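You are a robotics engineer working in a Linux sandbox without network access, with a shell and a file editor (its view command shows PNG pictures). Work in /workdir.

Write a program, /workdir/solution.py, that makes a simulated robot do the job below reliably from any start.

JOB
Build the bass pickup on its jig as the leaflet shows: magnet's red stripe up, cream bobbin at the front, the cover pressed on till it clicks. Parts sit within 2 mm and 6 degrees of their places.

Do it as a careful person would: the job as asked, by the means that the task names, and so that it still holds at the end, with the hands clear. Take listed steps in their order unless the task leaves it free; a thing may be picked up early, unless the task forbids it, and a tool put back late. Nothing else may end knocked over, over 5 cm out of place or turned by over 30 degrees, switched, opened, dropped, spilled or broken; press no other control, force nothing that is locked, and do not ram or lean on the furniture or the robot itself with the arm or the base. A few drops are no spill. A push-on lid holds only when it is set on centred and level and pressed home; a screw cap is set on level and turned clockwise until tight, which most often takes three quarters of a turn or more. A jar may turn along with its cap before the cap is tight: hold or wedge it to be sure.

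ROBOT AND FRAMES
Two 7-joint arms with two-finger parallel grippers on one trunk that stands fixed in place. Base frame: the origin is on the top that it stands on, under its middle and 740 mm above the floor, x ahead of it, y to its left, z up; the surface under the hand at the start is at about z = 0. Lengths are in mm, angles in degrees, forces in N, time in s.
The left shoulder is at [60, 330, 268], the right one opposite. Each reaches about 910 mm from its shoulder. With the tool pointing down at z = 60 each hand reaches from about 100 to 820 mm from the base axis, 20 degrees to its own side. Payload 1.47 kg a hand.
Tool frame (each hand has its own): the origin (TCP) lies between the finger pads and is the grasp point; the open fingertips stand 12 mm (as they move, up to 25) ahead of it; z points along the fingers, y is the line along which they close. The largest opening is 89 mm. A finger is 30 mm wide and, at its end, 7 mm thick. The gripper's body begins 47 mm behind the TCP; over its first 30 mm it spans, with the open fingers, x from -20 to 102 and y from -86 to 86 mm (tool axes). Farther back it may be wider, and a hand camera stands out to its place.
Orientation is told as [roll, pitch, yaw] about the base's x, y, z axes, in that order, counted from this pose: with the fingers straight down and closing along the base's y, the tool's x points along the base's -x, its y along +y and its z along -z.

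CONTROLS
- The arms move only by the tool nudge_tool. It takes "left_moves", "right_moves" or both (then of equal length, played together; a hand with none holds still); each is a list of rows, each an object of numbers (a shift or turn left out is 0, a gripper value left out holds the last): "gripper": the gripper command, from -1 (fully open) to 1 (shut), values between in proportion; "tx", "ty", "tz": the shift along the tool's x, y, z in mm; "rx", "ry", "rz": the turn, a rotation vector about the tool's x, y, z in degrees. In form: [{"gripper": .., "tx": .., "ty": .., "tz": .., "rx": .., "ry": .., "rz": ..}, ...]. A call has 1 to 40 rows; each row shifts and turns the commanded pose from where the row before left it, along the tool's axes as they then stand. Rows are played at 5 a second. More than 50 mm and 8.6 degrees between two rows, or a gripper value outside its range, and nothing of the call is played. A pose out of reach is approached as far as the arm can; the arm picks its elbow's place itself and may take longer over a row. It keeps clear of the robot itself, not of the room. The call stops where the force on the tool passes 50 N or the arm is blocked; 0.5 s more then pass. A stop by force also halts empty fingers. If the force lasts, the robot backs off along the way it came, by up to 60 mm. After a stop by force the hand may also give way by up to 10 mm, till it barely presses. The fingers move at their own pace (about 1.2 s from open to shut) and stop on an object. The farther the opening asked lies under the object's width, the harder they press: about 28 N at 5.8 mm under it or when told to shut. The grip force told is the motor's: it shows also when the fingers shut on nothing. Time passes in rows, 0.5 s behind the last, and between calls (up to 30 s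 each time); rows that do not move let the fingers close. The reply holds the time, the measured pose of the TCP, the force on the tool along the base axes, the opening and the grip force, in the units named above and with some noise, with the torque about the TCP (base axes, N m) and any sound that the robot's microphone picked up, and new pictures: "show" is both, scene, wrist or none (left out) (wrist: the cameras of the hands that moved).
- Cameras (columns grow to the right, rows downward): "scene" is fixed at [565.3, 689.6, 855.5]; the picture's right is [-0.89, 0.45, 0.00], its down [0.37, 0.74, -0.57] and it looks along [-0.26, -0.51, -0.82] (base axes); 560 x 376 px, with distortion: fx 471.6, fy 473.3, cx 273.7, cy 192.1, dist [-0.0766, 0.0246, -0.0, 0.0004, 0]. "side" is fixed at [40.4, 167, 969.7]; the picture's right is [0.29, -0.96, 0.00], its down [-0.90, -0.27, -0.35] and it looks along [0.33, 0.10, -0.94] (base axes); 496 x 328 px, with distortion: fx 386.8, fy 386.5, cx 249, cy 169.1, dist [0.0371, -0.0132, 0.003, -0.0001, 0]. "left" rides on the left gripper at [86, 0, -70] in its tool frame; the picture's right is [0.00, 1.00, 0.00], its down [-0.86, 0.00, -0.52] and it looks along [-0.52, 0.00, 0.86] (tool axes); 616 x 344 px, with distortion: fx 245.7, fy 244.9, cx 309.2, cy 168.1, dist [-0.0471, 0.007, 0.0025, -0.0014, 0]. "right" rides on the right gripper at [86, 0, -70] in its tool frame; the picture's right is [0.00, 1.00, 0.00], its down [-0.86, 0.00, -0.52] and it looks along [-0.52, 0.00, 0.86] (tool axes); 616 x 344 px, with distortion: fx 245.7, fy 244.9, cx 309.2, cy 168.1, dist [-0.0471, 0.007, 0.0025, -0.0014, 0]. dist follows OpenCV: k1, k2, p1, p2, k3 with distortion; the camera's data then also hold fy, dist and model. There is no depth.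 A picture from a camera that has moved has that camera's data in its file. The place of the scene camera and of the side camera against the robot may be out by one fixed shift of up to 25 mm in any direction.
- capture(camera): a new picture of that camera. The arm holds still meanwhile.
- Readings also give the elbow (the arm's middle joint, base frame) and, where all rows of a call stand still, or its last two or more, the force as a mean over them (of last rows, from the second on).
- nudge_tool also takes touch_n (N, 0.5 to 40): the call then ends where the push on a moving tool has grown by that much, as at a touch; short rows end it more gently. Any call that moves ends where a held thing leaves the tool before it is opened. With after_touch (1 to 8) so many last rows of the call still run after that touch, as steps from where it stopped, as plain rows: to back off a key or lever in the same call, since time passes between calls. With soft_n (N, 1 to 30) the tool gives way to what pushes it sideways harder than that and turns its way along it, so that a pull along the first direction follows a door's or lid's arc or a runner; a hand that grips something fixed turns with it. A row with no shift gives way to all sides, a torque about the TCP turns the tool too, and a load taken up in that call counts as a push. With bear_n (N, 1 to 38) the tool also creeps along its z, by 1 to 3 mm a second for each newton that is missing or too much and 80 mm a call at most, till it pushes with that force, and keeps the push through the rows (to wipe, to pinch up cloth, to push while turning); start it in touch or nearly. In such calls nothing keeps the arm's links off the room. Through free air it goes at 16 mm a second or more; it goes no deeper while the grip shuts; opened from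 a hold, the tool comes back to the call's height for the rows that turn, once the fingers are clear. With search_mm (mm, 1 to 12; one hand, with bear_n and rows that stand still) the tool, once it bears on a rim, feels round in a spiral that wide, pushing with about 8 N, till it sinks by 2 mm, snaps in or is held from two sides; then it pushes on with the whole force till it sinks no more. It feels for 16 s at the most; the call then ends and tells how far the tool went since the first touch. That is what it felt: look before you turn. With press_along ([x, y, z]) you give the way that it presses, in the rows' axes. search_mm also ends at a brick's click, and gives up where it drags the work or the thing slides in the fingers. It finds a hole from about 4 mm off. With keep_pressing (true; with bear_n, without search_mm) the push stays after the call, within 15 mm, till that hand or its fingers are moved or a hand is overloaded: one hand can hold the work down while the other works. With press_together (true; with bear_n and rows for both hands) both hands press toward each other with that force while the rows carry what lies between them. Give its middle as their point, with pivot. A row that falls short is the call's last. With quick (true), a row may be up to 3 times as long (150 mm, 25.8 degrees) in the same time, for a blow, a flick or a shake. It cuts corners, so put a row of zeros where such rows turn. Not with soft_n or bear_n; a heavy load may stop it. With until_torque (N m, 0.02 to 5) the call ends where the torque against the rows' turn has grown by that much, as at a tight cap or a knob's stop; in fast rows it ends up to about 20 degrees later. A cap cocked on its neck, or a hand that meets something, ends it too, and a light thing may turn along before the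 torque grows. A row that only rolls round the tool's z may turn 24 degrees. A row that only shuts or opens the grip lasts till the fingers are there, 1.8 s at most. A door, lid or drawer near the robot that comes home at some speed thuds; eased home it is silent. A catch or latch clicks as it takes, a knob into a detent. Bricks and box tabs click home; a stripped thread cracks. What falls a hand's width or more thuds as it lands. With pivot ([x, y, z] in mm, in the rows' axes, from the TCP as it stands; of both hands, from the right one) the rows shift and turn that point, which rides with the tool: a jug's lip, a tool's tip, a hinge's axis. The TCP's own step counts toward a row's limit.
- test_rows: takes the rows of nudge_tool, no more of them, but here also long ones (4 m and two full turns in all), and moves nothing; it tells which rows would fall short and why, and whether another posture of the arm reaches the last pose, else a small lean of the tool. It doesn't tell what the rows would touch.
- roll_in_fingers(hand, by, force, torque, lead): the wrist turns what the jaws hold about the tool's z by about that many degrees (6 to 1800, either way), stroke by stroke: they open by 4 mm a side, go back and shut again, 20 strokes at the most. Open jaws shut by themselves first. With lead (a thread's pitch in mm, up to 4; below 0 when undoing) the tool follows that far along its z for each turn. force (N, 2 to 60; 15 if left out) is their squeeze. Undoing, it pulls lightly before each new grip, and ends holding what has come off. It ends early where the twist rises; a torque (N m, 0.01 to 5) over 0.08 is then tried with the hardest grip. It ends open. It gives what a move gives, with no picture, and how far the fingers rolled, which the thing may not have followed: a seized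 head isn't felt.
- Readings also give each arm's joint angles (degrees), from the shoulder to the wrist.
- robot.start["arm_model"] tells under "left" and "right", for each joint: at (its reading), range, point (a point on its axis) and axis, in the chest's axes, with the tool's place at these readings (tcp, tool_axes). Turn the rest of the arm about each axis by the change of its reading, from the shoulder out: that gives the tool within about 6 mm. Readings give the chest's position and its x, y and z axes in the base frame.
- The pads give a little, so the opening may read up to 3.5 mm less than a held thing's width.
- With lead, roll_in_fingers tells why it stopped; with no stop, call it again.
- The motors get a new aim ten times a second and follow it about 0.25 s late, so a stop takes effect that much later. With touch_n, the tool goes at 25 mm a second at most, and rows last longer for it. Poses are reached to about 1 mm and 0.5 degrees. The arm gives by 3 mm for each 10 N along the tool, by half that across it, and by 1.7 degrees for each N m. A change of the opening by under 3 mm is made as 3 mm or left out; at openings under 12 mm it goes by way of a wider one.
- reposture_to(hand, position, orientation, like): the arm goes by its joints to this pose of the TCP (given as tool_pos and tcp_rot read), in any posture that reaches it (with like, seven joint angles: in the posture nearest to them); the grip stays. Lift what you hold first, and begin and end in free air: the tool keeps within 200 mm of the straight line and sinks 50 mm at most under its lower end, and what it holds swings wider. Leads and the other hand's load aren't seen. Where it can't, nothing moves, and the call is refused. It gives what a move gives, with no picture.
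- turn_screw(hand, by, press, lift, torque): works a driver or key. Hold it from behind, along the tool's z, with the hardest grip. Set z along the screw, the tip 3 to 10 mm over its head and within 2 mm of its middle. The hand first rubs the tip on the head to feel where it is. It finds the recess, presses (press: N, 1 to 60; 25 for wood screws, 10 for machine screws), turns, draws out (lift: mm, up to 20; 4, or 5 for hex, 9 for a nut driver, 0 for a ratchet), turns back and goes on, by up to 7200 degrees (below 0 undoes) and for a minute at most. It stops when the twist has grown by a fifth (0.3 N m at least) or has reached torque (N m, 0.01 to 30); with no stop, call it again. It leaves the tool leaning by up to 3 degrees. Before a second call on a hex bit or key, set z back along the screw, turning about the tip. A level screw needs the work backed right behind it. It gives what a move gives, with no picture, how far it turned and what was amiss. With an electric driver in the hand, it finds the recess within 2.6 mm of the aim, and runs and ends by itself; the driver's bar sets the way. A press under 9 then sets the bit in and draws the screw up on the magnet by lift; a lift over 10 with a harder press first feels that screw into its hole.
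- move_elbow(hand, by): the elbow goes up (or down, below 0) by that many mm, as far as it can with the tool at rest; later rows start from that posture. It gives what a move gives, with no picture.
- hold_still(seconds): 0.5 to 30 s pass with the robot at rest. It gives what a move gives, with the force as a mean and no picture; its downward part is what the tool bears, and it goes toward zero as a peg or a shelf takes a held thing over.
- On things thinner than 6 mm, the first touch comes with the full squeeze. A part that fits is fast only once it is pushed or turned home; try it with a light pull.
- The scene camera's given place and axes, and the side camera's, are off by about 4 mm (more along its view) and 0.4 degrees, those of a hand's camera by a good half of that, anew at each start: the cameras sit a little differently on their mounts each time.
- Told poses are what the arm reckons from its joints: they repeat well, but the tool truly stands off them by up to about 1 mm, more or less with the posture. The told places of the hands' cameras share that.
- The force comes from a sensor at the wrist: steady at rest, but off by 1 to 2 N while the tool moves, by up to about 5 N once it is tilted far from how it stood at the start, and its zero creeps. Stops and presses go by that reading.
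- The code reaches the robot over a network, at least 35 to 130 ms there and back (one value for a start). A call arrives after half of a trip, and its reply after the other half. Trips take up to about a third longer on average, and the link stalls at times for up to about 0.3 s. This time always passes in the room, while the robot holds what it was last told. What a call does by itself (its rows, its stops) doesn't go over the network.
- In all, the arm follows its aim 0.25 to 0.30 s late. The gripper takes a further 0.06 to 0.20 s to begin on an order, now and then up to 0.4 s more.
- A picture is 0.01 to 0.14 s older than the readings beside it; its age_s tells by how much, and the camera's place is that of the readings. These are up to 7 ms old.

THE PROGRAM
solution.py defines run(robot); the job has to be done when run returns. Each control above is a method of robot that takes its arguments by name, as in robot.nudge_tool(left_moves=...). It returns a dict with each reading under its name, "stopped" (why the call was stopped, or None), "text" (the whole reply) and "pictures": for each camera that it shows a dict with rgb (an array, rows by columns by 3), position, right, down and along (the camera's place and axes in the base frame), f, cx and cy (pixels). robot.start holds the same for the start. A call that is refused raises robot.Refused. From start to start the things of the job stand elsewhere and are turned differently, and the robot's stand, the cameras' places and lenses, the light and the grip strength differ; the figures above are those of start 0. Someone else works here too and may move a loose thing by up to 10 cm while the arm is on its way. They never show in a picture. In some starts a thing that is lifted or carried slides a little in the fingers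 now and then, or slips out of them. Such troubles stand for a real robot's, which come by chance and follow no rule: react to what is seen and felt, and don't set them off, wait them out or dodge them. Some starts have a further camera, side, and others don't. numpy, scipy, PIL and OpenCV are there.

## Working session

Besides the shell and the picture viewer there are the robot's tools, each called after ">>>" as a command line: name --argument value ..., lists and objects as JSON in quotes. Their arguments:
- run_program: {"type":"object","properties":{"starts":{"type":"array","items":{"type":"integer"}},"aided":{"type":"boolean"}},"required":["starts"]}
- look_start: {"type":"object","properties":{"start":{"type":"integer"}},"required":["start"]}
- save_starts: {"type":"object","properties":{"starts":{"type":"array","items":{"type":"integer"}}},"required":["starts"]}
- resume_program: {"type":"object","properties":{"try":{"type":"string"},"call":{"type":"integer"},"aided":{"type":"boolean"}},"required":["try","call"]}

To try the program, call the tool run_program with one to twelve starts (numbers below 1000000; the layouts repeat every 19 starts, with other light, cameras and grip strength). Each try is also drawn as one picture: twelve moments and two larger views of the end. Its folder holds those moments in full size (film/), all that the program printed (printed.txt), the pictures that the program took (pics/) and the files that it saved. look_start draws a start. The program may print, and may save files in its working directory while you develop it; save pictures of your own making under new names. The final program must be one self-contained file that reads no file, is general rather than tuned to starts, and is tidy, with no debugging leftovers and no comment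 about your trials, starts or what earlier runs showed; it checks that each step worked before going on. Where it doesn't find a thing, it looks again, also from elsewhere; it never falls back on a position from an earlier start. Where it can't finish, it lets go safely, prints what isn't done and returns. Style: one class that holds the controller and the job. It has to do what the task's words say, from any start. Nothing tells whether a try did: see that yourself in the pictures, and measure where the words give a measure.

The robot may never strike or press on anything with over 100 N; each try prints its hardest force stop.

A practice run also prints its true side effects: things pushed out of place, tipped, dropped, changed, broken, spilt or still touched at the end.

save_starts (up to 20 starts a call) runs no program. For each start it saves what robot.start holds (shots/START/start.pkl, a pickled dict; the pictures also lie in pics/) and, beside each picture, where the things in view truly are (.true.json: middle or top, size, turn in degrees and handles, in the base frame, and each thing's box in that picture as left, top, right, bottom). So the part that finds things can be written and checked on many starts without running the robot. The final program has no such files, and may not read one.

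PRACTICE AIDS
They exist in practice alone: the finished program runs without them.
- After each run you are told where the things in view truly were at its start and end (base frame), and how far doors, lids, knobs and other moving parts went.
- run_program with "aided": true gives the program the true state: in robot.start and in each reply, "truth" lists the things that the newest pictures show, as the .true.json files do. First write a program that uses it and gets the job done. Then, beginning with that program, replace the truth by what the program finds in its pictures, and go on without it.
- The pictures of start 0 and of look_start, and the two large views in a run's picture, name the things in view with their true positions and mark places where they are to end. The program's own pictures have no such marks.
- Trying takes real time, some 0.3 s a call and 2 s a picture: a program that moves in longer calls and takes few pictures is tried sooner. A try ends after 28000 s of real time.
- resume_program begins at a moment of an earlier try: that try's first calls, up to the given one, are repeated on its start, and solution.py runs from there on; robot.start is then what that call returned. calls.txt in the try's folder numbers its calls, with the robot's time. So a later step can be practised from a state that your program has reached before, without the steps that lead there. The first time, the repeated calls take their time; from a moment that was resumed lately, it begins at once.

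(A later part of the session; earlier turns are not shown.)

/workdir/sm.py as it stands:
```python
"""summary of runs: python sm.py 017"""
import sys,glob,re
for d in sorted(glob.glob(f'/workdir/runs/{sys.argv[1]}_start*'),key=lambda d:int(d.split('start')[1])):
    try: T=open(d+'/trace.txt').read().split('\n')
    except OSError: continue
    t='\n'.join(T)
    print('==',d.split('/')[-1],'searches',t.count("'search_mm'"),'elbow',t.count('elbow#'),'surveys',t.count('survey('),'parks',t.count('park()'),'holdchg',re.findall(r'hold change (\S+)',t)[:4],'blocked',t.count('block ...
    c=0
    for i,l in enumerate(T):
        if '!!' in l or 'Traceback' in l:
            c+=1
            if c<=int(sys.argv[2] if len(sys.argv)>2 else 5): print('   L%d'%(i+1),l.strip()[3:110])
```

>>> run_program --starts '[76,79,81,82,84,86,89,90,91,92,93,94]'

```text
start 76: the program ran to its end; ended at 690 s after 304 calls; force stops 0; side effects: none; picture: runs/023_start76/film.png
truly, at the start (base frame, mm): brass baseplate middle [306.0, 337.0, 9.0], turned 92.0 degrees; bar magnet middle [465.0, 210.0, 3.0], turned 51.0 degrees; cream bobbin middle [564.0, 228.0, 7.0], turned -124.0 degrees; black bobbin middle [532.0, 348.0, 7.0], turned -142.0 degrees; pole piece middle [263.0, 59.0, 13.0], turned 118.0 degrees; pole piece middle [203.0, 186.0, 13.0], turned 112.0 degrees; pole piece middle [68.0, 160.0, 13.0], turned 114.0 degrees; pole piece middle [350.0, 56.0, 13.0], turned -12.0 degrees; pole piece middle [514.0, 253.0, 13.0], turned 174.0 degrees; pole piece middle [435.0, 242.0, 5.0], turned 45.0 degrees; pole piece middle [214.0, 276.0, 13.0], turned -15.0 degrees; pole piece middle [390.0, 159.0, 13.0], turned 141.0 degrees; pickup cover middle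 [291.0, -16.0, 11.0], turned -154.0 degrees; leaflet middle [608.0, 16.0, 133.0], turned -146.0 degrees; magnet rest middle [424.0, 127.0, 5.0], turned -135.0 degrees; pole rack middle [191.0, 92.0, 7.0], turned -135.0 degrees
truly, at the end (base frame, mm): brass baseplate middle [353.0, 198.0, 29.0], turned 45.0 degrees; bar magnet middle [354.0, 198.0, 25.0], turned 45.0 degrees; cream bobbin middle [345.0, 206.0, 35.0], turned -135.0 degrees; black bobbin middle [361.0, 190.0, 35.0], turned -135.0 degrees; pole piece middle [339.0, 199.0, 35.0], turned -146.0 degrees; pole piece middle [365.0, 226.0, 35.0], turned -169.0 degrees; pole piece middle [355.0, 183.0, 35.0], turned -148.0 degrees; pole piece middle [325.0, 186.0, 35.0], turned 80.0 degrees; pole piece middle [382.0, 210.0, 35.0], turned -148.0 degrees; pole piece middle [341.0, 170.0, 35.0], turned 11.0 degrees; pole piece middle [352.0, 213.0, 35.0], turned 56.0 degrees; pole piece middle [368.0, 197.0, 35.0], turned -150.0 degrees; pickup cover middle [353.0, 198.0, 33.0], turned -135.0 degrees; magnet rest middle [424.0, 127.0, 5.0], turned -135.0 degrees; pole rack middle [191.0, 92.0, 7.0], turned -135.0 degrees; baseplate rest middle [456.0, 371.0, 6.0], turned -135.0 degrees
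0 setbacks; The pickup is built and the cover has clicked.

start 79: the program ran to its end; ended at 666 s after 305 calls; force stops 0; side effects: none; picture: runs/023_start79/film.png
truly, at the start (base frame, mm): brass baseplate middle [509.0, 172.0, 17.0], turned 120.0 degrees; bar magnet middle [410.0, 129.0, 5.0], turned 151.0 degrees; cream bobbin middle [499.0, 227.0, 7.0], turned -128.0 degrees; black bobbin middle [492.0, 294.0, 7.0], turned -130.0 degrees; pole piece middle [102.0, 61.0, 13.0], turned -47.0 degrees; pole piece middle [245.0, 73.0, 5.0], turned 7.0 degrees; pole piece middle [157.0, 188.0, 13.0], turned 41.0 degrees; pole piece middle [215.0, 313.0, 13.0], turned -178.0 degrees; pole piece middle [419.0, 173.0, 13.0], turned 27.0 degrees; pole piece middle [226.0, 26.0, 13.0], turned 167.0 degrees; pole piece middle [46.0, 203.0, 13.0], turned -105.0 degrees; pickup cover middle [346.0, 71.0, 11.0], turned -173.0 degrees; leaflet middle [623.0, 4.0, 133.0], turned -138.0 degrees; magnet rest middle [438.0, 124.0, 5.0], turned -128.0 degrees; baseplate rest middle [456.0, 371.0, 6.0], turned -135.0 degrees; pole rack middle [188.0, 107.0, 7.0], turned -153.0 degrees
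truly, at the end (base frame, mm): brass baseplate middle [354.0, 198.0, 29.0], turned 45.0 degrees; bar magnet middle [354.0, 198.0, 25.0], turned -135.0 degrees; cream bobbin middle [346.0, 206.0, 35.0], turned -135.0 degrees; black bobbin middle [363.0, 190.0, 35.0], turned -135.0 degrees; pole piece middle [356.0, 183.0, 35.0], turned -37.0 degrees; pole piece middle [342.0, 170.0, 35.0], turned 102.0 degrees; pole piece middle [326.0, 186.0, 35.0], turned 146.0 degrees; pole piece middle [339.0, 200.0, 35.0], turned -129.0 degrees; pole piece middle [366.0, 227.0, 35.0], turned 146.0 degrees; pole piece middle [353.0, 213.0, 35.0], turned 97.0 degrees; pole piece middle [383.0, 210.0, 35.0], turned -84.0 degrees; pole piece middle [369.0, 197.0, 35.0], turned 2.0 degrees; pickup cover middle [354.0, 198.0, 33.0], turned -135.0 degrees; magnet rest middle [438.0, 124.0, 5.0], turned -128.0 degrees; pole rack middle [188.0, 107.0, 7.0], turned -153.0 degrees; baseplate rest middle [456.0, 371.0, 6.0], turned -135.0 degrees
1 setbacks; The pickup is built and the cover has clicked.

start 81: the program ran to its end; ended at 750 s after 347 calls; force stops 0; side effects: none; picture: runs/023_start81/film.png
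truly, at the start (base frame, mm): brass baseplate middle [451.0, 314.0, 21.0], turned 106.0 degrees; bar magnet middle [456.0, 147.0, 3.0], turned 144.0 degrees; cream bobbin middle [579.0, 266.0, 7.0], turned 12.0 degrees; black bobbin middle [475.0, 225.0, 7.0], turned -102.0 degrees; pole piece middle [76.0, 103.0, 13.0], turned 13.0 degrees; pole piece middle [364.0, 69.0, 13.0], turned 164.0 degrees; pole piece middle [430.0, 51.0, 13.0], turned 119.0 degrees; pole piece middle [306.0, -85.0, 13.0], turned 63.0 degrees; pole piece middle [322.0, 300.0, 13.0], turned -127.0 degrees; pole piece middle [252.0, 250.0, 13.0], turned -138.0 degrees; pole piece middle [330.0, 243.0, 9.0], turned 29.0 degrees; pole piece middle [364.0, 115.0, 13.0], turned -71.0 degrees; pickup cover middle [255.0, -3.0, 11.0], turned -122.0 degrees; leaflet middle [529.0, -47.0, 133.0], turned -132.0 degrees; magnet rest middle [424.0, 127.0, 5.0], turned -135.0 degrees; baseplate rest middle [449.0, 376.0, 6.0], turned -132.0 degrees
truly, at the end (base frame, mm): brass baseplate middle [354.0, 198.0, 29.0], turned 45.0 degrees; bar magnet middle [354.0, 198.0, 25.0], turned 45.0 degrees; cream bobbin middle [346.0, 207.0, 35.0], turned 45.0 degrees; black bobbin middle [362.0, 190.0, 35.0], turned 45.0 degrees; pole piece middle [368.0, 197.0, 35.0], turned 127.0 degrees; pole piece middle [382.0, 210.0, 35.0], turned -107.0 degrees; pole piece middle [339.0, 200.0, 35.0], turned 148.0 degrees; pole piece middle [355.0, 183.0, 35.0], turned -80.0 degrees; pole piece middle [365.0, 227.0, 35.0], turned -79.0 degrees; pole piece middle [352.0, 213.0, 35.0], turned -81.0 degrees; pole piece middle [342.0, 170.0, 35.0], turned 57.0 degrees; pole piece middle [326.0, 187.0, 35.0], turned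 11.0 degrees; pickup cover middle [354.0, 198.0, 33.0], turned 45.0 degrees; magnet rest middle [424.0, 127.0, 5.0], turned -135.0 degrees; pole rack middle [191.0, 92.0, 7.0], turned -135.0 degrees; baseplate rest middle [449.0, 376.0, 6.0], turned -132.0 degrees
1 setbacks; The pickup is built and the cover has clicked.

start 82: the program ran to its end; ended at 585 s after 331 calls; force stops 0; side effects: none; picture: runs/023_start82/film.png
truly, at the start (base frame, mm): brass baseplate middle [177.0, -43.0, 17.0], turned 76.0 degrees; bar magnet middle [431.0, -272.0, 3.0], turned -173.0 degrees; cream bobbin middle [329.0, -60.0, 7.0], turned -60.0 degrees; black bobbin middle [197.0, -96.0, 7.0], turned -94.0 degrees; pole piece middle [380.0, -148.0, 13.0], turned 6.0 degrees; pole piece middle [368.0, -365.0, 13.0], turned -76.0 degrees; pole piece middle [432.0, -204.0, 13.0], turned 73.0 degrees; pole piece middle [171.0, -248.0, 13.0], turned 67.0 degrees; pole piece middle [178.0, -178.0, 13.0], turned 36.0 degrees; pole piece middle [176.0, -573.0, 13.0], turned 176.0 degrees; pole piece middle [154.0, -492.0, 13.0], turned 163.0 degrees; pole piece middle [291.0, -153.0, 13.0], turned 136.0 degrees; pickup cover middle [328.0, -431.0, 11.0], turned 5.0 degrees; pole rack middle [220.0, -450.0, 7.0], turned -90.0 degrees; leaflet middle [604.0, -223.0, 133.0], turned -93.0 degrees; magnet rest middle [360.0, -260.0, 5.0], turned -90.0 degrees
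truly, at the end (base frame, mm): brass baseplate middle [260.0, -260.0, 29.0], turned 90.0 degrees; bar magnet middle [261.0, -260.0, 25.0], turned -90.0 degrees; cream bobbin middle [249.0, -260.0, 35.0], turned -90.0 degrees; black bobbin middle [272.0, -260.0, 35.0], turned -90.0 degrees; pole piece middle [272.0, -232.0, 35.0], turned 80.0 degrees; pole piece middle [249.0, -289.0, 35.0], turned -169.0 degrees; pole piece middle [272.0, -251.0, 35.0], turned 149.0 degrees; pole piece middle [249.0, -232.0, 35.0], turned 128.0 degrees; pole piece middle [249.0, -251.0, 35.0], turned 66.0 degrees; pole piece middle [273.0, -288.0, 35.0], turned -33.0 degrees; pole piece middle [272.0, -270.0, 35.0], turned -51.0 degrees; pole piece middle [249.0, -270.0, 35.0], turned -165.0 degrees; pickup cover middle [260.0, -260.0, 33.0], turned 90.0 degrees; magnet rest middle [360.0, -260.0, 5.0], turned -90.0 degrees; pole rack middle [220.0, -450.0, 7.0], turned -90.0 degrees; baseplate rest middle [112.0, -75.0, 6.0], turned -92.0 degrees
0 setbacks; The pickup is built and the cover has clicked.

start 84: the program ran to its end; ended at 552 s after 271 calls; force stops 0; side effects: none; picture: runs/023_start84/film.png
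truly, at the start (base frame, mm): brass baseplate middle [268.0, 131.0, 16.0], turned -1.0 degrees; bar magnet middle [358.0, 101.0, 9.0], turned 128.0 degrees; cream bobbin middle [133.0, 155.0, 7.0], turned 31.0 degrees; black bobbin middle [143.0, 40.0, 7.0], turned -18.0 degrees; pole piece middle [514.0, 29.0, 13.0], turned -150.0 degrees; pole piece middle [242.0, 229.0, 13.0], turned -98.0 degrees; pole piece middle [625.0, 131.0, 13.0], turned -106.0 degrees; pole piece middle [603.0, -96.0, 13.0], turned -75.0 degrees; pole piece middle [260.0, -104.0, 13.0], turned 42.0 degrees; pole piece middle [387.0, -114.0, 13.0], turned 68.0 degrees; pole piece middle [589.0, 11.0, 13.0], turned 34.0 degrees; pole piece middle [350.0, -143.0, 13.0], turned 168.0 degrees; pickup cover middle [470.0, 156.0, 11.0], turned -18.0 degrees; leaflet middle [396.0, 367.0, 133.0], turned 0.0 degrees; pole rack middle [500.0, -30.0, 7.0], turned 0.0 degrees; magnet rest middle [319.0, 129.0, 5.0], turned 1.0 degrees
truly, at the end (base frame, mm): brass baseplate middle [310.0, 10.0, 29.0], turned 0.0 degrees; bar magnet middle [310.0, 10.0, 25.0], turned 0.0 degrees; cream bobbin middle [310.0, -2.0, 35.0], turned 0.0 degrees; black bobbin middle [310.0, 22.0, 35.0], turned 0.0 degrees; pole piece middle [282.0, 22.0, 35.0], turned 169.0 degrees; pole piece middle [338.0, -1.0, 35.0], turned -124.0 degrees; pole piece middle [301.0, 22.0, 35.0], turned -146.0 degrees; pole piece middle [339.0, 22.0, 35.0], turned -101.0 degrees; pole piece middle [281.0, -2.0, 35.0], turned 9.0 degrees; pole piece middle [300.0, -2.0, 35.0], turned 36.0 degrees; pole piece middle [320.0, 22.0, 35.0], turned -11.0 degrees; pole piece middle [319.0, -2.0, 35.0], turned 123.0 degrees; pickup cover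 middle [310.0, 10.0, 33.0], turned 0.0 degrees; leaflet middle [396.0, 367.0, 133.0], turned 0.0 degrees; magnet rest middle [319.0, 129.0, 5.0], turned 0.0 degrees; pole rack middle [500.0, -30.0, 7.0], turned 0.0 degrees
0 setbacks; The pickup is built and the cover has clicked.

start 86: the program ran to its end; ended at 593 s after 264 calls; force stops 0; side effects: none; picture: runs/023_start86/film.png
truly, at the start (base frame, mm): brass baseplate middle [340.0, 413.0, 16.0], turned -150.0 degrees; bar magnet middle [363.0, 79.0, 3.0], turned -179.0 degrees; cream bobbin middle [588.0, 223.0, 7.0], turned -103.0 degrees; black bobbin middle [491.0, 240.0, 7.0], turned -165.0 degrees; pole piece middle [257.0, 225.0, 13.0], turned 161.0 degrees; pole piece middle [200.0, 219.0, 13.0], turned -136.0 degrees; pole piece middle [328.0, -45.0, 13.0], turned 38.0 degrees; pole piece middle [94.0, 11.0, 13.0], turned 74.0 degrees; pole piece middle [459.0, 167.0, 13.0], turned 3.0 degrees; pole piece middle [468.0, 116.0, 13.0], turned -144.0 degrees; pole piece middle [351.0, 300.0, 13.0], turned 70.0 degrees; pole piece middle [246.0, 172.0, 13.0], turned 106.0 degrees; pickup cover middle [290.0, 21.0, 11.0], turned -135.0 degrees; leaflet middle [557.0, -77.0, 133.0], turned -130.0 degrees; magnet rest middle [424.0, 127.0, 5.0], turned -135.0 degrees; baseplate rest middle [423.0, 403.0, 6.0], turned -158.0 degrees
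truly, at the end (base frame, mm): brass baseplate middle [353.0, 198.0, 29.0], turned -135.0 degrees; bar magnet middle [354.0, 198.0, 25.0], turned -135.0 degrees; cream bobbin middle [345.0, 207.0, 35.0], turned -135.0 degrees; black bobbin middle [361.0, 190.0, 35.0], turned -135.0 degrees; pole piece middle [352.0, 213.0, 35.0], turned -124.0 degrees; pole piece middle [325.0, 186.0, 35.0], turned -56.0 degrees; pole piece middle [355.0, 184.0, 35.0], turned 147.0 degrees; pole piece middle [341.0, 170.0, 35.0], turned 123.0 degrees; pole piece middle [368.0, 197.0, 35.0], turned 71.0 degrees; pole piece middle [382.0, 211.0, 35.0], turned -77.0 degrees; pole piece middle [365.0, 227.0, 35.0], turned 119.0 degrees; pole piece middle [339.0, 200.0, 35.0], turned -169.0 degrees; pickup cover middle [353.0, 198.0, 33.0], turned 45.0 degrees; magnet rest middle [424.0, 127.0, 5.0], turned -135.0 degrees; pole rack middle [191.0, 92.0, 7.0], turned -135.0 degrees; duct tape middle [219.0, -445.0, 24.0], turned -115.0 degrees
0 setbacks; The pickup is built and the cover has clicked.

start 89: the program ran to its end; ended at 610 s after 280 calls; force stops 0; side effects: none; picture: runs/023_start89/film.png
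truly, at the start (base frame, mm): brass baseplate middle [271.0, 306.0, 18.0], turned -139.0 degrees; bar magnet middle [367.0, 95.0, 3.0], turned -75.0 degrees; cream bobbin middle [536.0, 203.0, 7.0], turned 157.0 degrees; black bobbin middle [475.0, 351.0, 7.0], turned -116.0 degrees; pole piece middle [301.0, 238.0, 13.0], turned 55.0 degrees; pole piece middle [442.0, 185.0, 13.0], turned 143.0 degrees; pole piece middle [71.0, 66.0, 13.0], turned -115.0 degrees; pole piece middle [437.0, 53.0, 13.0], turned -16.0 degrees; pole piece middle [491.0, 146.0, 13.0], turned 137.0 degrees; pole piece middle [238.0, 204.0, 13.0], turned -103.0 degrees; pole piece middle [399.0, 31.0, 13.0], turned 118.0 degrees; pickup cover middle [248.0, -28.0, 11.0], turned 168.0 degrees; leaflet middle [628.0, 9.0, 133.0], turned -138.0 degrees; baseplate rest middle [315.0, 348.0, 6.0], turned -117.0 degrees; magnet rest middle [424.0, 127.0, 5.0], turned -135.0 degrees; pole rack middle [191.0, 92.0, 7.0], turned -135.0 degrees
truly, at the end (base frame, mm): brass baseplate middle [353.0, 198.0, 29.0], turned -135.0 degrees; bar magnet middle [353.0, 198.0, 25.0], turned 45.0 degrees; cream bobbin middle [345.0, 206.0, 35.0], turned -135.0 degrees; black bobbin middle [361.0, 190.0, 35.0], turned -135.0 degrees; pole piece middle [352.0, 213.0, 35.0], turned 124.0 degrees; pole piece middle [368.0, 197.0, 35.0], turned -146.0 degrees; pole piece middle [341.0, 170.0, 35.0], turned -102.0 degrees; pole piece middle [355.0, 184.0, 35.0], turned 73.0 degrees; pole piece middle [338.0, 200.0, 35.0], turned -159.0 degrees; pole piece middle [381.0, 210.0, 35.0], turned -146.0 degrees; pole piece middle [365.0, 227.0, 35.0], turned -11.0 degrees; pole piece middle [325.0, 186.0, 35.0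], turned -156.0 degrees; pickup cover middle [353.0, 198.0, 33.0], turned -135.0 degrees; magnet rest middle [424.0, 127.0, 5.0], turned -135.0 degrees; baseplate rest middle [315.0, 348.0, 6.0], turned -117.0 degrees; pole rack middle [191.0, 92.0, 7.0], turned -135.0 degrees
0 setbacks; The pickup is built and the cover has clicked.

start 90: the program ran to its end; ended at 626 s after 271 calls; force stops 0; side effects: none; picture: runs/023_start90/film.png
truly, at the start (base frame, mm): brass baseplate middle [553.0, 191.0, 9.0], turned -154.0 degrees; bar magnet middle [428.0, 99.0, 13.0], turned -121.0 degrees; cream bobbin middle [539.0, 259.0, 7.0], turned -124.0 degrees; black bobbin middle [498.0, 317.0, 7.0], turned -122.0 degrees; pole piece middle [145.0, 16.0, 13.0], turned 172.0 degrees; pole piece middle [373.0, 78.0, 13.0], turned 47.0 degrees; pole piece middle [390.0, 3.0, 13.0], turned 93.0 degrees; pole piece middle [256.0, 305.0, 13.0], turned -12.0 degrees; pole piece middle [363.0, 302.0, 13.0], turned -166.0 degrees; pole piece middle [236.0, 232.0, 13.0], turned -139.0 degrees; pole piece middle [444.0, 30.0, 13.0], turned -134.0 degrees; pole piece middle [178.0, -46.0, 13.0], turned -41.0 degrees; pickup cover middle [294.0, 41.0, 11.0], turned -132.0 degrees; leaflet middle [663.0, 39.0, 133.0], turned -130.0 degrees; magnet rest middle [428.0, 99.0, 5.0], turned -121.0 degrees; pole rack middle [191.0, 92.0, 7.0], turned -135.0 degrees
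truly, at the end (base frame, mm): brass baseplate middle [353.0, 198.0, 29.0], turned -135.0 degrees; bar magnet middle [354.0, 198.0, 25.0], turned 45.0 degrees; cream bobbin middle [345.0, 206.0, 35.0], turned -135.0 degrees; black bobbin middle [361.0, 190.0, 35.0], turned -135.0 degrees; pole piece middle [355.0, 183.0, 35.0], turned -56.0 degrees; pole piece middle [325.0, 186.0, 35.0], turned 124.0 degrees; pole piece middle [368.0, 196.0, 35.0], turned 167.0 degrees; pole piece middle [352.0, 212.0, 35.0], turned 34.0 degrees; pole piece middle [365.0, 226.0, 35.0], turned -124.0 degrees; pole piece middle [339.0, 199.0, 35.0], turned -80.0 degrees; pole piece middle [382.0, 210.0, 35.0], turned -58.0 degrees; pole piece middle [341.0, 169.0, 35.0], turned 75.0 degrees; pickup cover middle [353.0, 198.0, 33.0], turned 45.0 degrees; magnet rest middle [428.0, 99.0, 5.0], turned -121.0 degrees; pole rack middle [191.0, 92.0, 7.0], turned -135.0 degrees; baseplate rest middle [456.0, 371.0, 6.0], turned -135.0 degrees
0 setbacks; The pickup is built and the cover has clicked.

start 91: the program ran to its end; ended at 646 s after 296 calls; force stops 0; side effects: none; picture: runs/023_start91/film.png
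truly, at the start (base frame, mm): brass baseplate middle [560.0, -89.0, 9.0], turned 75.0 degrees; bar magnet middle [341.0, -108.0, 13.0], turned 152.0 degrees; cream bobbin middle [477.0, -156.0, 7.0], turned -161.0 degrees; black bobbin middle [477.0, -93.0, 7.0], turned -161.0 degrees; pole piece middle [145.0, -45.0, 13.0], turned 4.0 degrees; pole piece middle [77.0, -57.0, 13.0], turned 26.0 degrees; pole piece middle [167.0, 102.0, 13.0], turned -176.0 degrees; pole piece middle [326.0, 84.0, 13.0], turned 148.0 degrees; pole piece middle [205.0, -35.0, 13.0], turned -174.0 degrees; pole piece middle [281.0, 178.0, 13.0], turned -8.0 degrees; pole piece middle [425.0, 53.0, 13.0], turned -128.0 degrees; pole piece middle [244.0, 48.0, 13.0], turned -83.0 degrees; pickup cover middle [232.0, -118.0, 11.0], turned 148.0 degrees; leaflet middle [359.0, -310.0, 133.0], turned -175.0 degrees; magnet rest middle [340.0, -110.0, 5.0], turned 180.0 degrees; baseplate rest middle [535.0, 40.0, 6.0], turned 180.0 degrees
truly, at the end (base frame, mm): brass baseplate middle [340.0, -10.0, 29.0], turned 0.0 degrees; bar magnet middle [340.0, -10.0, 25.0], turned -180.0 degrees; cream bobbin middle [340.0, 2.0, 35.0], turned -180.0 degrees; black bobbin middle [341.0, -21.0, 35.0], turned 180.0 degrees; pole piece middle [350.0, -21.0, 35.0], turned 88.0 degrees; pole piece middle [312.0, -21.0, 35.0], turned 57.0 degrees; pole piece middle [331.0, -21.0, 35.0], turned -124.0 degrees; pole piece middle [331.0, 2.0, 35.0], turned -169.0 degrees; pole piece middle [312.0, 2.0, 35.0], turned -118.0 degrees; pole piece middle [369.0, -21.0, 35.0], turned 34.0 degrees; pole piece middle [350.0, 2.0, 35.0], turned -79.0 degrees; pole piece middle [369.0, 2.0, 35.0], turned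 -34.0 degrees; pickup cover middle [340.0, -10.0, 33.0], turned -179.0 degrees; magnet rest middle [340.0, -110.0, 5.0], turned 180.0 degrees; leaflet middle [359.0, -310.0, 133.0], turned -175.0 degrees; pole rack middle [150.0, 30.0, 7.0], turned 180.0 degrees
0 setbacks; The pickup is built and the cover has clicked.

start 92: the program ran to its end; ended at 590 s after 274 calls; force stops 0; side effects: none; picture: runs/023_start92/film.png
truly, at the start (base frame, mm): brass baseplate middle [458.0, 362.0, 20.0], turned -63.0 degrees; bar magnet middle [341.0, 51.0, 3.0], turned 66.0 degrees; cream bobbin middle [483.0, 100.0, 7.0], turned -142.0 degrees; black bobbin middle [468.0, 275.0, 7.0], turned -132.0 degrees; pole piece middle [249.0, 216.0, 13.0], turned 1.0 degrees; pole piece middle [168.0, -39.0, 13.0], turned -18.0 degrees; pole piece middle [322.0, -67.0, 13.0], turned -152.0 degrees; pole piece middle [455.0, 163.0, 13.0], turned 121.0 degrees; pole piece middle [227.0, 173.0, 13.0], turned 111.0 degrees; pole piece middle [224.0, 30.0, 13.0], turned 15.0 degrees; pole piece middle [414.0, 158.0, 13.0], turned 15.0 degrees; pole piece middle [414.0, 66.0, 13.0], turned 123.0 degrees; pickup cover middle [265.0, -21.0, 11.0], turned -139.0 degrees; leaflet middle [523.0, -59.0, 133.0], turned -135.0 degrees; magnet rest middle [389.0, 92.0, 5.0], turned -135.0 degrees; baseplate rest middle [415.0, 343.0, 6.0], turned -131.0 degrees
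truly, at the end (base frame, mm): brass baseplate middle [318.0, 162.0, 29.0], turned -135.0 degrees; bar magnet middle [318.0, 162.0, 25.0], turned -135.0 degrees; cream bobbin middle [310.0, 170.0, 35.0], turned -135.0 degrees; black bobbin middle [326.0, 154.0, 35.0], turned -135.0 degrees; pole piece middle [317.0, 177.0, 35.0], turned 78.0 degrees; pole piece middle [306.0, 134.0, 35.0], turned 104.0 degrees; pole piece middle [320.0, 147.0, 35.0], turned 11.0 degrees; pole piece middle [303.0, 163.0, 35.0], turned -167.0 degrees; pole piece middle [330.0, 190.0, 35.0], turned -171.0 degrees; pole piece middle [333.0, 161.0, 35.0], turned 123.0 degrees; pole piece middle [290.0, 150.0, 35.0], turned 78.0 degrees; pole piece middle [347.0, 174.0, 35.0], turned -146.0 degrees; pickup cover middle [318.0, 162.0, 33.0], turned 45.0 degrees; magnet rest middle [389.0, 92.0, 5.0], turned -135.0 degrees; pole rack middle [156.0, 57.0, 7.0], turned -135.0 degrees; baseplate rest middle [414.0, 343.0, 6.0], turned -131.0 degrees
0 setbacks; The pickup is built and the cover has clicked.

start 93: the program ran to its end; ended at 833 s after 370 calls; force stops 0; side effects: none; picture: runs/023_start93/film.png
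truly, at the start (base frame, mm): brass baseplate middle [233.0, 276.0, 9.0], turned -73.0 degrees; bar magnet middle [406.0, 110.0, 13.0], turned -172.0 degrees; cream bobbin middle [487.0, 153.0, 7.0], turned 71.0 degrees; black bobbin middle [491.0, 287.0, 7.0], turned -128.0 degrees; pole piece middle [247.0, 54.0, 13.0], turned 47.0 degrees; pole piece middle [195.0, -103.0, 13.0], turned 164.0 degrees; pole piece middle [142.0, 171.0, 13.0], turned 107.0 degrees; pole piece middle [62.0, 61.0, 13.0], turned -11.0 degrees; pole piece middle [373.0, 278.0, 13.0], turned 157.0 degrees; pole piece middle [145.0, -41.0, 13.0], turned -40.0 degrees; pole piece middle [313.0, 42.0, 13.0], turned -48.0 degrees; pole piece middle [313.0, -152.0, 13.0], turned -151.0 degrees; pickup cover middle [255.0, -14.0, 11.0], turned -135.0 degrees; leaflet middle [548.0, -52.0, 133.0], turned -134.0 degrees; magnet rest middle [385.0, 103.0, 5.0], turned -145.0 degrees; baseplate rest middle [421.0, 336.0, 6.0], turned -135.0 degrees
truly, at the end (base frame, mm): brass baseplate middle [318.0, 162.0, 29.0], turned -135.0 degrees; bar magnet middle [319.0, 162.0, 25.0], turned -135.0 degrees; cream bobbin middle [310.0, 170.0, 35.0], turned -135.0 degrees; black bobbin middle [326.0, 154.0, 35.0], turned -135.0 degrees; pole piece middle [317.0, 177.0, 35.0], turned 146.0 degrees; pole piece middle [320.0, 147.0, 35.0], turned -83.0 degrees; pole piece middle [304.0, 163.0, 35.0], turned -146.0 degrees; pole piece middle [306.0, 134.0, 35.0], turned 10.0 degrees; pole piece middle [330.0, 190.0, 35.0], turned -160.0 degrees; pole piece middle [290.0, 150.0, 35.0], turned 78.0 degrees; pole piece middle [333.0, 161.0, 35.0], turned 33.0 degrees; pole piece middle [346.0, 174.0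, 35.0], turned 114.0 degrees; pickup cover middle [318.0, 162.0, 33.0], turned 45.0 degrees; magnet rest middle [384.0, 103.0, 5.0], turned -144.0 degrees; pole rack middle [156.0, 57.0, 7.0], turned -135.0 degrees; baseplate rest middle [421.0, 336.0, 6.0], turned -135.0 degrees
4 setbacks; The pickup is built and the cover has clicked.

start 94: the program ran to its end; ended at 613 s after 285 calls; force stops 0; side effects: none; picture: runs/023_start94/film.png
truly, at the start (base frame, mm): brass baseplate middle [64.0, -104.0, 9.0], turned -4.0 degrees; bar magnet middle [398.0, 140.0, 3.0], turned -70.0 degrees; cream bobbin middle [221.0, 181.0, 7.0], turned 7.0 degrees; black bobbin middle [171.0, 53.0, 7.0], turned 6.0 degrees; pole piece middle [362.0, -245.0, 13.0], turned -170.0 degrees; pole piece middle [257.0, 78.0, 13.0], turned -160.0 degrees; pole piece middle [496.0, -211.0, 13.0], turned -115.0 degrees; pole piece middle [351.0, 73.0, 13.0], turned -163.0 degrees; pole piece middle [419.0, 44.0, 13.0], turned 120.0 degrees; pole piece middle [310.0, 217.0, 13.0], turned 7.0 degrees; pole piece middle [340.0, -77.0, 13.0], turned 68.0 degrees; pole piece middle [431.0, 30.0, 5.0], turned 33.0 degrees; pickup cover middle [491.0, 179.0, 11.0], turned 173.0 degrees; leaflet middle [384.0, 349.0, 133.0], turned 0.0 degrees; pole rack middle [500.0, -30.0, 7.0], turned 0.0 degrees; magnet rest middle [310.0, 110.0, 5.0], turned 0.0 degrees
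truly, at the end (base frame, mm): brass baseplate middle [310.0, 10.0, 29.0], turned 0.0 degrees; bar magnet middle [310.0, 10.0, 25.0], turned 180.0 degrees; cream bobbin middle [310.0, -1.0, 35.0], turned 0.0 degrees; black bobbin middle [310.0, 22.0, 35.0], turned 0.0 degrees; pole piece middle [338.0, -2.0, 35.0], turned 169.0 degrees; pole piece middle [320.0, -1.0, 35.0], turned 149.0 degrees; pole piece middle [282.0, 22.0, 35.0], turned -133.0 degrees; pole piece middle [301.0, -1.0, 35.0], turned 141.0 degrees; pole piece middle [320.0, 22.0, 35.0], turned 78.0 degrees; pole piece middle [300.0, 22.0, 35.0], turned -34.0 degrees; pole piece middle [282.0, -1.0, 35.0], turned 35.0 degrees; pole piece middle [338.0, 22.0, 35.0], turned 145.0 degrees; pickup cover middle [310.0, 10.0, 33.0], turned 180.0 degrees; magnet rest middle [310.0, 110.0, 5.0], turned 0.0 degrees; leaflet middle [384.0, 349.0, 133.0], turned 0.0 degrees; pole rack middle [500.0, -30.0, 7.0], turned 0.0 degrees
2 setbacks; The pickup is built and the cover has clicked.
```

```bash
cd /workdir && cp main.py main_023.py && python sm.py 023 8; ls runs/023_start93 runs/023_start93/film | head -40
```

```text
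== 023_start76 searches 6 elbow 4 surveys 1 parks 1 holdchg [] blocked 0 #302 t687 r2762
== 023_start79 searches 4 elbow 6 surveys 2 parks 1 holdchg ['[-1.0,-0.3,-5.5,-0.0,-0.4,0.2]'] blocked 0 #303 t664 r2490
   L274 no pole stands there #226 t478 r1652
== 023_start81 searches 2 elbow 8 surveys 2 parks 1 holdchg [] blocked 0 #345 t748 r2880
   L290 no pole stands there #244 t529 r2004
== 023_start82 searches 2 elbow 21 surveys 1 parks 1 holdchg [] blocked 0 #329 t583 r2150
== 023_start84 searches 6 elbow 2 surveys 1 parks 1 holdchg ['[0.2,-0.1,-6.1,0.2,0.4,0.2]'] blocked 0 #269 t550 r2312
== 023_start86 searches 5 elbow 5 surveys 1 parks 1 holdchg [] blocked 0 #262 t591 r2617
== 023_start89 searches 9 elbow 3 surveys 1 parks 1 holdchg [] blocked 0 #278 t608 r2891
== 023_start90 searches 7 elbow 4 surveys 1 parks 1 holdchg [] blocked 0 #269 t623 r2756
== 023_start91 searches 7 elbow 4 surveys 1 parks 1 holdchg [] blocked 0 #294 t643 r3039
== 023_start92 searches 4 elbow 2 surveys 1 parks 1 holdchg [] blocked 0 #272 t588 r2456
== 023_start93 searches 8 elbow 6 surveys 3 parks 1 holdchg ['[-0.0,0.0,-2.9,-0.0,1.0,-0.0]'] blocked 0 #368 t831 r3389
   L35 the baseplate could not be measured #26 t78 r214
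   L136 the cream bobbin does not sit right #103 t253 r830
   L182 the cream bobbin does not sit right #128 t316 r1063
   L349 the part slipped out of the fingers #251 t570 r2057
== 023_start94 searches 1 elbow 0 surveys 1 parks 3 holdchg [] blocked 2 #283 t610 r2238
   L6 the left arm could not be parked #12 t34 r84
   L14 the left hand did not get where it was sent #14 t41 r108
runs/023_start93:
calls.txt
film
film.png
pics
printed.txt
rec.pkl
solution.py
trace.txt

runs/023_start93/film:
00_0s.png
01_42s.png
02_70s.png
03_111s.png
04_140s.png
05_204s.png
06_259s.png
07_361s.png
08_445s.png
09_623s.png
10_731s.png
11_833s.png
```

View /workdir/runs/023_start93/film.png

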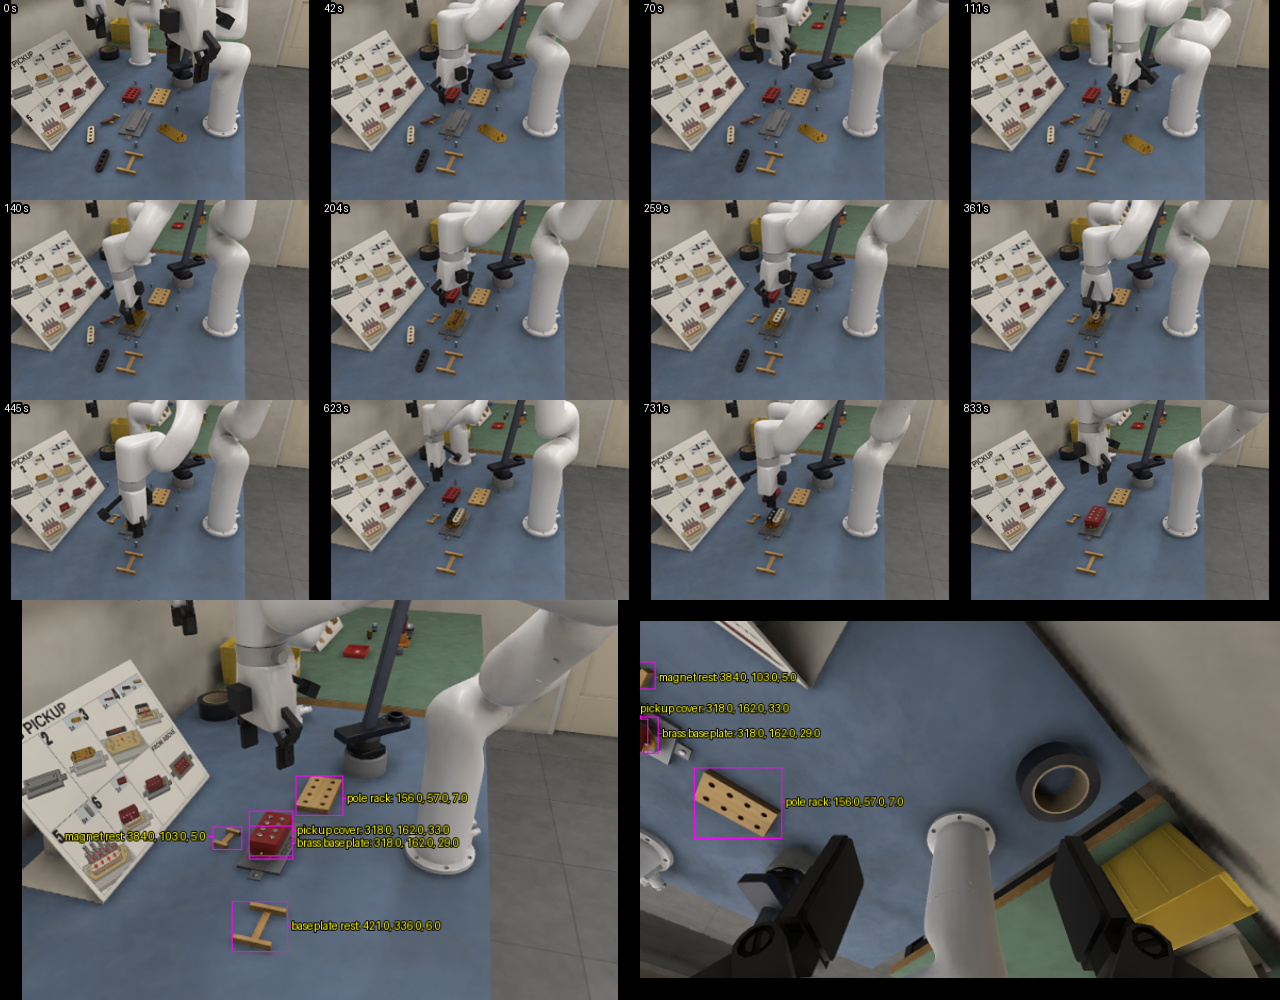

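```bash
cd /workdir && sed -n 1,30p runs/023_start94/trace.txt | cut -c1-220; python rr.py 023_start94 7 16 260; echo; python sm.py 018 0 | cut -c1-60
```

```text
find_jig() #0 t0 r0
 search([v0 v0 v1 v2 v3 v4..8]) -> [<jig [310.0,8.0,0.0,0.0,0.0,0.0] s=0.81> <jig [394.0,28.0,0.0,0.0,0.0,36.0] s=0.29>]
 search([v0 v0 v1 v2 v3 v4..8]) -> [<leaflet [382.0,248.0,0.0,0.0,0.0,0.0] s=0.89> <leaflet [166.0,264.0,0.0,0.0,0.0,-4.0] s=0.67>]
 park() #6 t22 r57
  play#12 [] [457.1,344.7,293.5,0.1,-0.2,-178.1] F[-0.1,-0.2,-0.1] op88.8 gf0 the arm was blocked (forearm on something ou 
  !! the left arm could not be parked #12 t34 r84
 search([v0 v0 v1 v2 v3 v4..8]) -> [<leaflet [402.0,252.0,0.0,0.0,0.0,0.0] s=0.87> <leaflet [186.0,260.0,0.0,0.0,0.0,-4.0] s=0.68>]
 search([v0 v0 v1 v2 v3 v4..8]) -> [<leaflet [382.0,248.0,0.0,0.0,0.0,0.0] s=0.89> <leaflet [166.0,264.0,0.0,0.0,0.0,-4.0] s=0.67>]
 search([v0 v0 v1 v2 v3 v4..8]) -> [<leaflet [438.0,-380.0,0.0,0.0,0.0,180.0] s=0.25> <leaflet [654.0,-380.0,0.0,0.0,0.0,180.0] s=0.12>]
 search([v6]) -> [<jig [342.0,24.0,0.0,0.0,0.0,0.0] s=0.78> <jig [602.0,304.0,0.0,0.0,0.0,174.0] s=0.32>]
 search([v6]) -> [<leaflet [422.0,280.0,0.0,0.0,0.0,0.0] s=0.81> <leaflet [382.0,-264.0,0.0,0.0,0.0,156.0] s=0.78>]
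 park() #12 t34 r92
  play#14 [] [358.7,169.9,292.9,-0.4,-0.5,160.0] F[0.0,0.0,-0.2] op88.8 gf0 the arm was blocked (forearm on something ou 
  !! the left hand did not get where it was sent #14 t41 r108
 search([v6]) -> [<leaflet [418.0,280.0,0.0,0.0,0.0,0.0] s=0.81> <leaflet [746.0,408.0,0.0,0.0,0.0,52.0] s=0.49>]
 search([v6]) -> [<leaflet [386.0,-264.0,0.0,0.0,0.0,156.0] s=0.78> <leaflet [178.0,-200.0,0.0,0.0,0.0,172.0] s=0.51>]
 search([v6]) -> [<leaflet [414.0,276.0,0.0,0.0,0.0,0.0] s=0.81> <leaflet [198.0,628.0,0.0,0.0,0.0,-104.0] s=0.60>]
 search([v6]) -> [<jig [318.0,16.0,0.0,0.0,0.0,0.0] s=0.85> <jig [530.0,288.0,0.0,0.0,0.0,168.0] s=0.36>]
 search([v6]) -> [<leaflet [398.0,264.0,0.0,0.0,0.0,0.0] s=0.90> <leaflet [62.0,-216.0,0.0,0.0,0.0,-148.0] s=0.62>]
 park() #14 t41 r111
  play#16 [] [428.0,173.5,295.3,-0.2,0.0,156.9] F[0.0,-0.2,0.0] op88.8 gf0  
 calibrate() #17 t48 r127
  choose() -> <[318.0,16.0,122.1,0.0,0.0,98.3] c=1.12>
  choose() -> <[318.0,16.0,122.1,0.0,0.0,-171.7] c=0.04>
  choose() -> <[318.0,16.0,122.1,0.0,0.0,-81.7] c=0.04>
  choose() -> <[318.0,16.0,122.1,0.0,0.0,8.3] c=1.12>
  search([v18 v19 v20 v21]) -> [<jig [310.0,8.0,0.0,0.0,0.0,0.0] s=0.83>]
  fit([v18 v19 v20 v21]) -> [[310.4,9.8,0.0,-0.0,0.0,0.0] 0.93]
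  lettering() -> 0.49
  lettering() -> 0
#7 nudge_tool left 5 rows {'tx': -101.0, 'ty': -38.2, 'tz': -48.9} {'show': 'none'}
     [442.7, 165.4, 294.8] [0.1, 0.2, -90.0] F [0.1, 0.0, -0.1] op 88.8 t 25.0 None
     clock: 25.0 | left_tool_pos: [442.7, 165.4, 294.8] | left_tcp_rot: [0.1, 0.2, -90.0] | left_ft_force: [0.1, 0.0, -0.1] | left_wrist_torque: [0.0, 0.01, 0.01] | left_opening: 88.8 | left_grip_force: 0.0 | left_joint angles: [28.1, -12.1, -4.2, 118.8, -1.1, 73.3, 114.3] | left_
#8 nudge_tool left 5 rows {'tx': -34.2, 'ty': -17.4, 'rz': 30.6} {'show': 'none'}
     [425.2, 132.4, 294.5] [0.1, 0.1, -120.6] F [0.0, -0.1, 0.1] op 88.8 t 26.6 None
     clock: 26.6 | left_tool_pos: [425.2, 132.4, 294.5] | left_tcp_rot: [0.1, 0.1, -120.6] | left_ft_force: [0.0, -0.1, 0.1] | left_wrist_torque: [0.02, 0.01, 0.0] | left_opening: 88.8 | left_grip_force: 0.1 | left_joint angles: [31.9, -12.4, -3.1, 119.0, -0.8, 73.2, 88.5] | left_
#9 nudge_tool left 5 rows {'tx': -3.9, 'ty': -4.5, 'rz': 38.2} {'show': 'none'}
     [418.9, 132.8, 294.6] [0.0, 0.2, -158.8] F [-0.2, 0.1, -0.2] op 88.8 t 28.2 None
     clock: 28.2 | left_tool_pos: [418.9, 132.8, 294.6] | left_tcp_rot: [0.0, 0.2, -158.8] | left_ft_force: [-0.2, 0.1, -0.2] | left_wrist_torque: [-0.01, -0.02, 0.01] | left_opening: 88.8 | left_grip_force: 0.1 | left_joint angles: [34.9, -13.6, -5.4, 120.1, -1.5, 73.2, 51.3] | l
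#10 nudge_tool left 5 rows {'tx': -5.8, 'ty': -1.1, 'rz': 38.2} {'show': 'none'}
     [413.5, 133.6, 294.9] [0.1, 0.2, 162.8] F [0.0, -0.1, 0.0] op 88.8 t 29.8 None
     clock: 29.8 | left_tool_pos: [413.5, 133.6, 294.9] | left_tcp_rot: [0.1, 0.2, 162.8] | left_ft_force: [0.0, -0.1, 0.0] | left_wrist_torque: [0.02, 0.0, 0.0] | left_opening: 88.8 | left_grip_force: 0.0 | left_joint angles: [41.4, -14.9, -10.9, 121.1, -2.9, 73.3, 14.4] | left_e
#11 nudge_tool left 3 rows {'tx': -3.5, 'ty': -31.6, 'rz': 7.7} {'show': 'none'}
     [423.7, 163.5, 294.4] [0.1, 0.2, 155.5] F [0.0, -0.4, 0.2] op 88.8 t 31.1 None
     clock: 31.1 | left_tool_pos: [423.7, 163.5, 294.4] | left_tcp_rot: [0.1, 0.2, 155.5] | left_ft_force: [0.0, -0.4, 0.2] | left_wrist_torque: [0.05, -0.01, 0.0] | left_opening: 88.8 | left_grip_force: 0.1 | left_joint angles: [40.1, -15.9, -13.7, 121.9, -3.8, 73.4, 3.5] | left_
#12 nudge_tool left 6 rows {'tx': -9.2, 'ty': -188.2, 'rz': -27.5} {'show': 'none'}
     [457.1, 344.7, 293.5] [0.1, -0.2, -178.1] F [-0.1, -0.2, -0.1] op 88.8 t 33.7 stopped in row 6 (left hand): the arm was blocked (forearm on something outside); the commanded pose is now the measured one
     clock: 33.7 | left_tool_pos: [457.1, 344.7, 293.5] | left_tcp_rot: [0.1, -0.2, -178.1] | left_ft_force: [-0.1, -0.2, -0.1] | left_wrist_torque: [0.03, -0.02, 0.0] | left_opening: 88.8 | left_grip_force: 0.1 | left_joint angles: [22.3, -16.8, -21.5, 122.1, -6.2, 74.0, 5.3] | l
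#13 nudge_tool left 5 rows {'tx': -36.7, 'ty': 142.5, 'tz': -1.1} {'show': 'none'}
     [425.1, 200.8, 295.1] [0.1, -0.2, -178.2] F [0.1, 0.1, -0.1] op 88.8 t 38.5 None
     clock: 38.5 | left_tool_pos: [425.1, 200.8, 295.1] | left_tcp_rot: [0.1, -0.2, -178.2] | left_ft_force: [0.1, 0.1, -0.1] | left_wrist_torque: [-0.01, 0.01, -0.01] | left_opening: 88.8 | left_grip_force: 0.1 | left_joint angles: [28.4, -17.8, -7.8, 123.8, -2.3, 74.1, 23.5] | l
#14 nudge_tool left 5 rows {'tx': -75.9, 'ty': 13.9, 'tz': 0.2, 'rx': 0.1, 'ry': 0.2, 'rz': 21.7} {'show': 'none'}
     [358.7, 169.9, 292.9] [-0.4, -0.5, 160.0] F [0.0, 0.0, -0.2] op 88.8 t 41.0 stopped in row 5 (left hand): the arm was blocked (forearm on something outside); the commanded pose is now the measured one
     clock: 41.0 | left_tool_pos: [358.7, 169.9, 292.9] | left_tcp_rot: [-0.4, -0.5, 160.0] | left_ft_force: [0.0, 0.0, -0.2] | left_wrist_torque: [0.01, 0.0, 0.0] | left_opening: 88.8 | left_grip_force: 0.0 | left_joint angles: [28.6, -26.9, -0.2, 131.7, -0.5, 75.7, 8.6] | left_e
#15 nudge_tool left 5 rows {'tx': 62.3, 'ty': -27.5, 'tz': -2.5, 'rx': -0.4, 'ry': 0.5, 'rz': 3.1} {'show': 'none'}
     [428.0, 173.4, 295.3] [-0.1, 0.0, 156.9] F [0.0, 0.0, -0.1] op 88.8 t 45.5 None
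     clock: 45.5 | left_tool_pos: [428.0, 173.4, 295.3] | left_tcp_rot: [-0.1, 0.0, 156.9] | left_ft_force: [0.0, 0.0, -0.1] | left_wrist_torque: [0.01, -0.02, 0.0] | left_opening: 88.8 | left_grip_force: 0.2 | left_joint angles: [26.8, -15.3, -3.3, 121.6, -1.0, 73.6, 0.8] | left_
#16 nudge_tool left 1 rows {} {'show': 'none'}
     [428.0, 173.5, 295.3] [-0.2, 0.0, 156.9] F [0.0, -0.2, 0.0] op 88.8 t 46.3 None
     clock: 46.3 | left_tool_pos: [428.0, 173.5, 295.3] | left_tcp_rot: [-0.2, 0.0, 156.9] | left_ft_force: [0.0, -0.2, 0.0] | left_mean force: [-0.07, -0.15, -0.12] | left_wrist_torque: [0.04, 0.0, -0.01] | left_opening: 88.8 | left_grip_force: 0.0 | left_joint angles: [26.8, -15

== 018_start0 searches 11 elbow 3 surveys 2 parks 1 holdchg 
== 018_start1 searches 5 elbow 7 surveys 1 parks 1 holdchg [
== 018_start2 searches 0 elbow 4 surveys 2 parks 1 holdchg [
== 018_start3 searches 2 elbow 5 surveys 5 parks 1 holdchg [
== 018_start4 searches 0 elbow 2 surveys 1 parks 1 holdchg [
== 018_start5 searches 4 elbow 6 surveys 1 parks 1 holdchg [
== 018_start7 searches 6 elbow 2 surveys 4 parks 1 holdchg [
== 018_start9 searches 2 elbow 6 surveys 1 parks 1 holdchg [
== 018_start10 searches 7 elbow 5 surveys 3 parks 1 holdchg 
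== 018_start11 searches 0 elbow 5 surveys 3 parks 1 holdchg 
== 018_start12 searches 2 elbow 4 surveys 2 parks 1 holdchg 
== 018_start18 searches 8 elbow 3 surveys 1 parks 1 holdchg 
```

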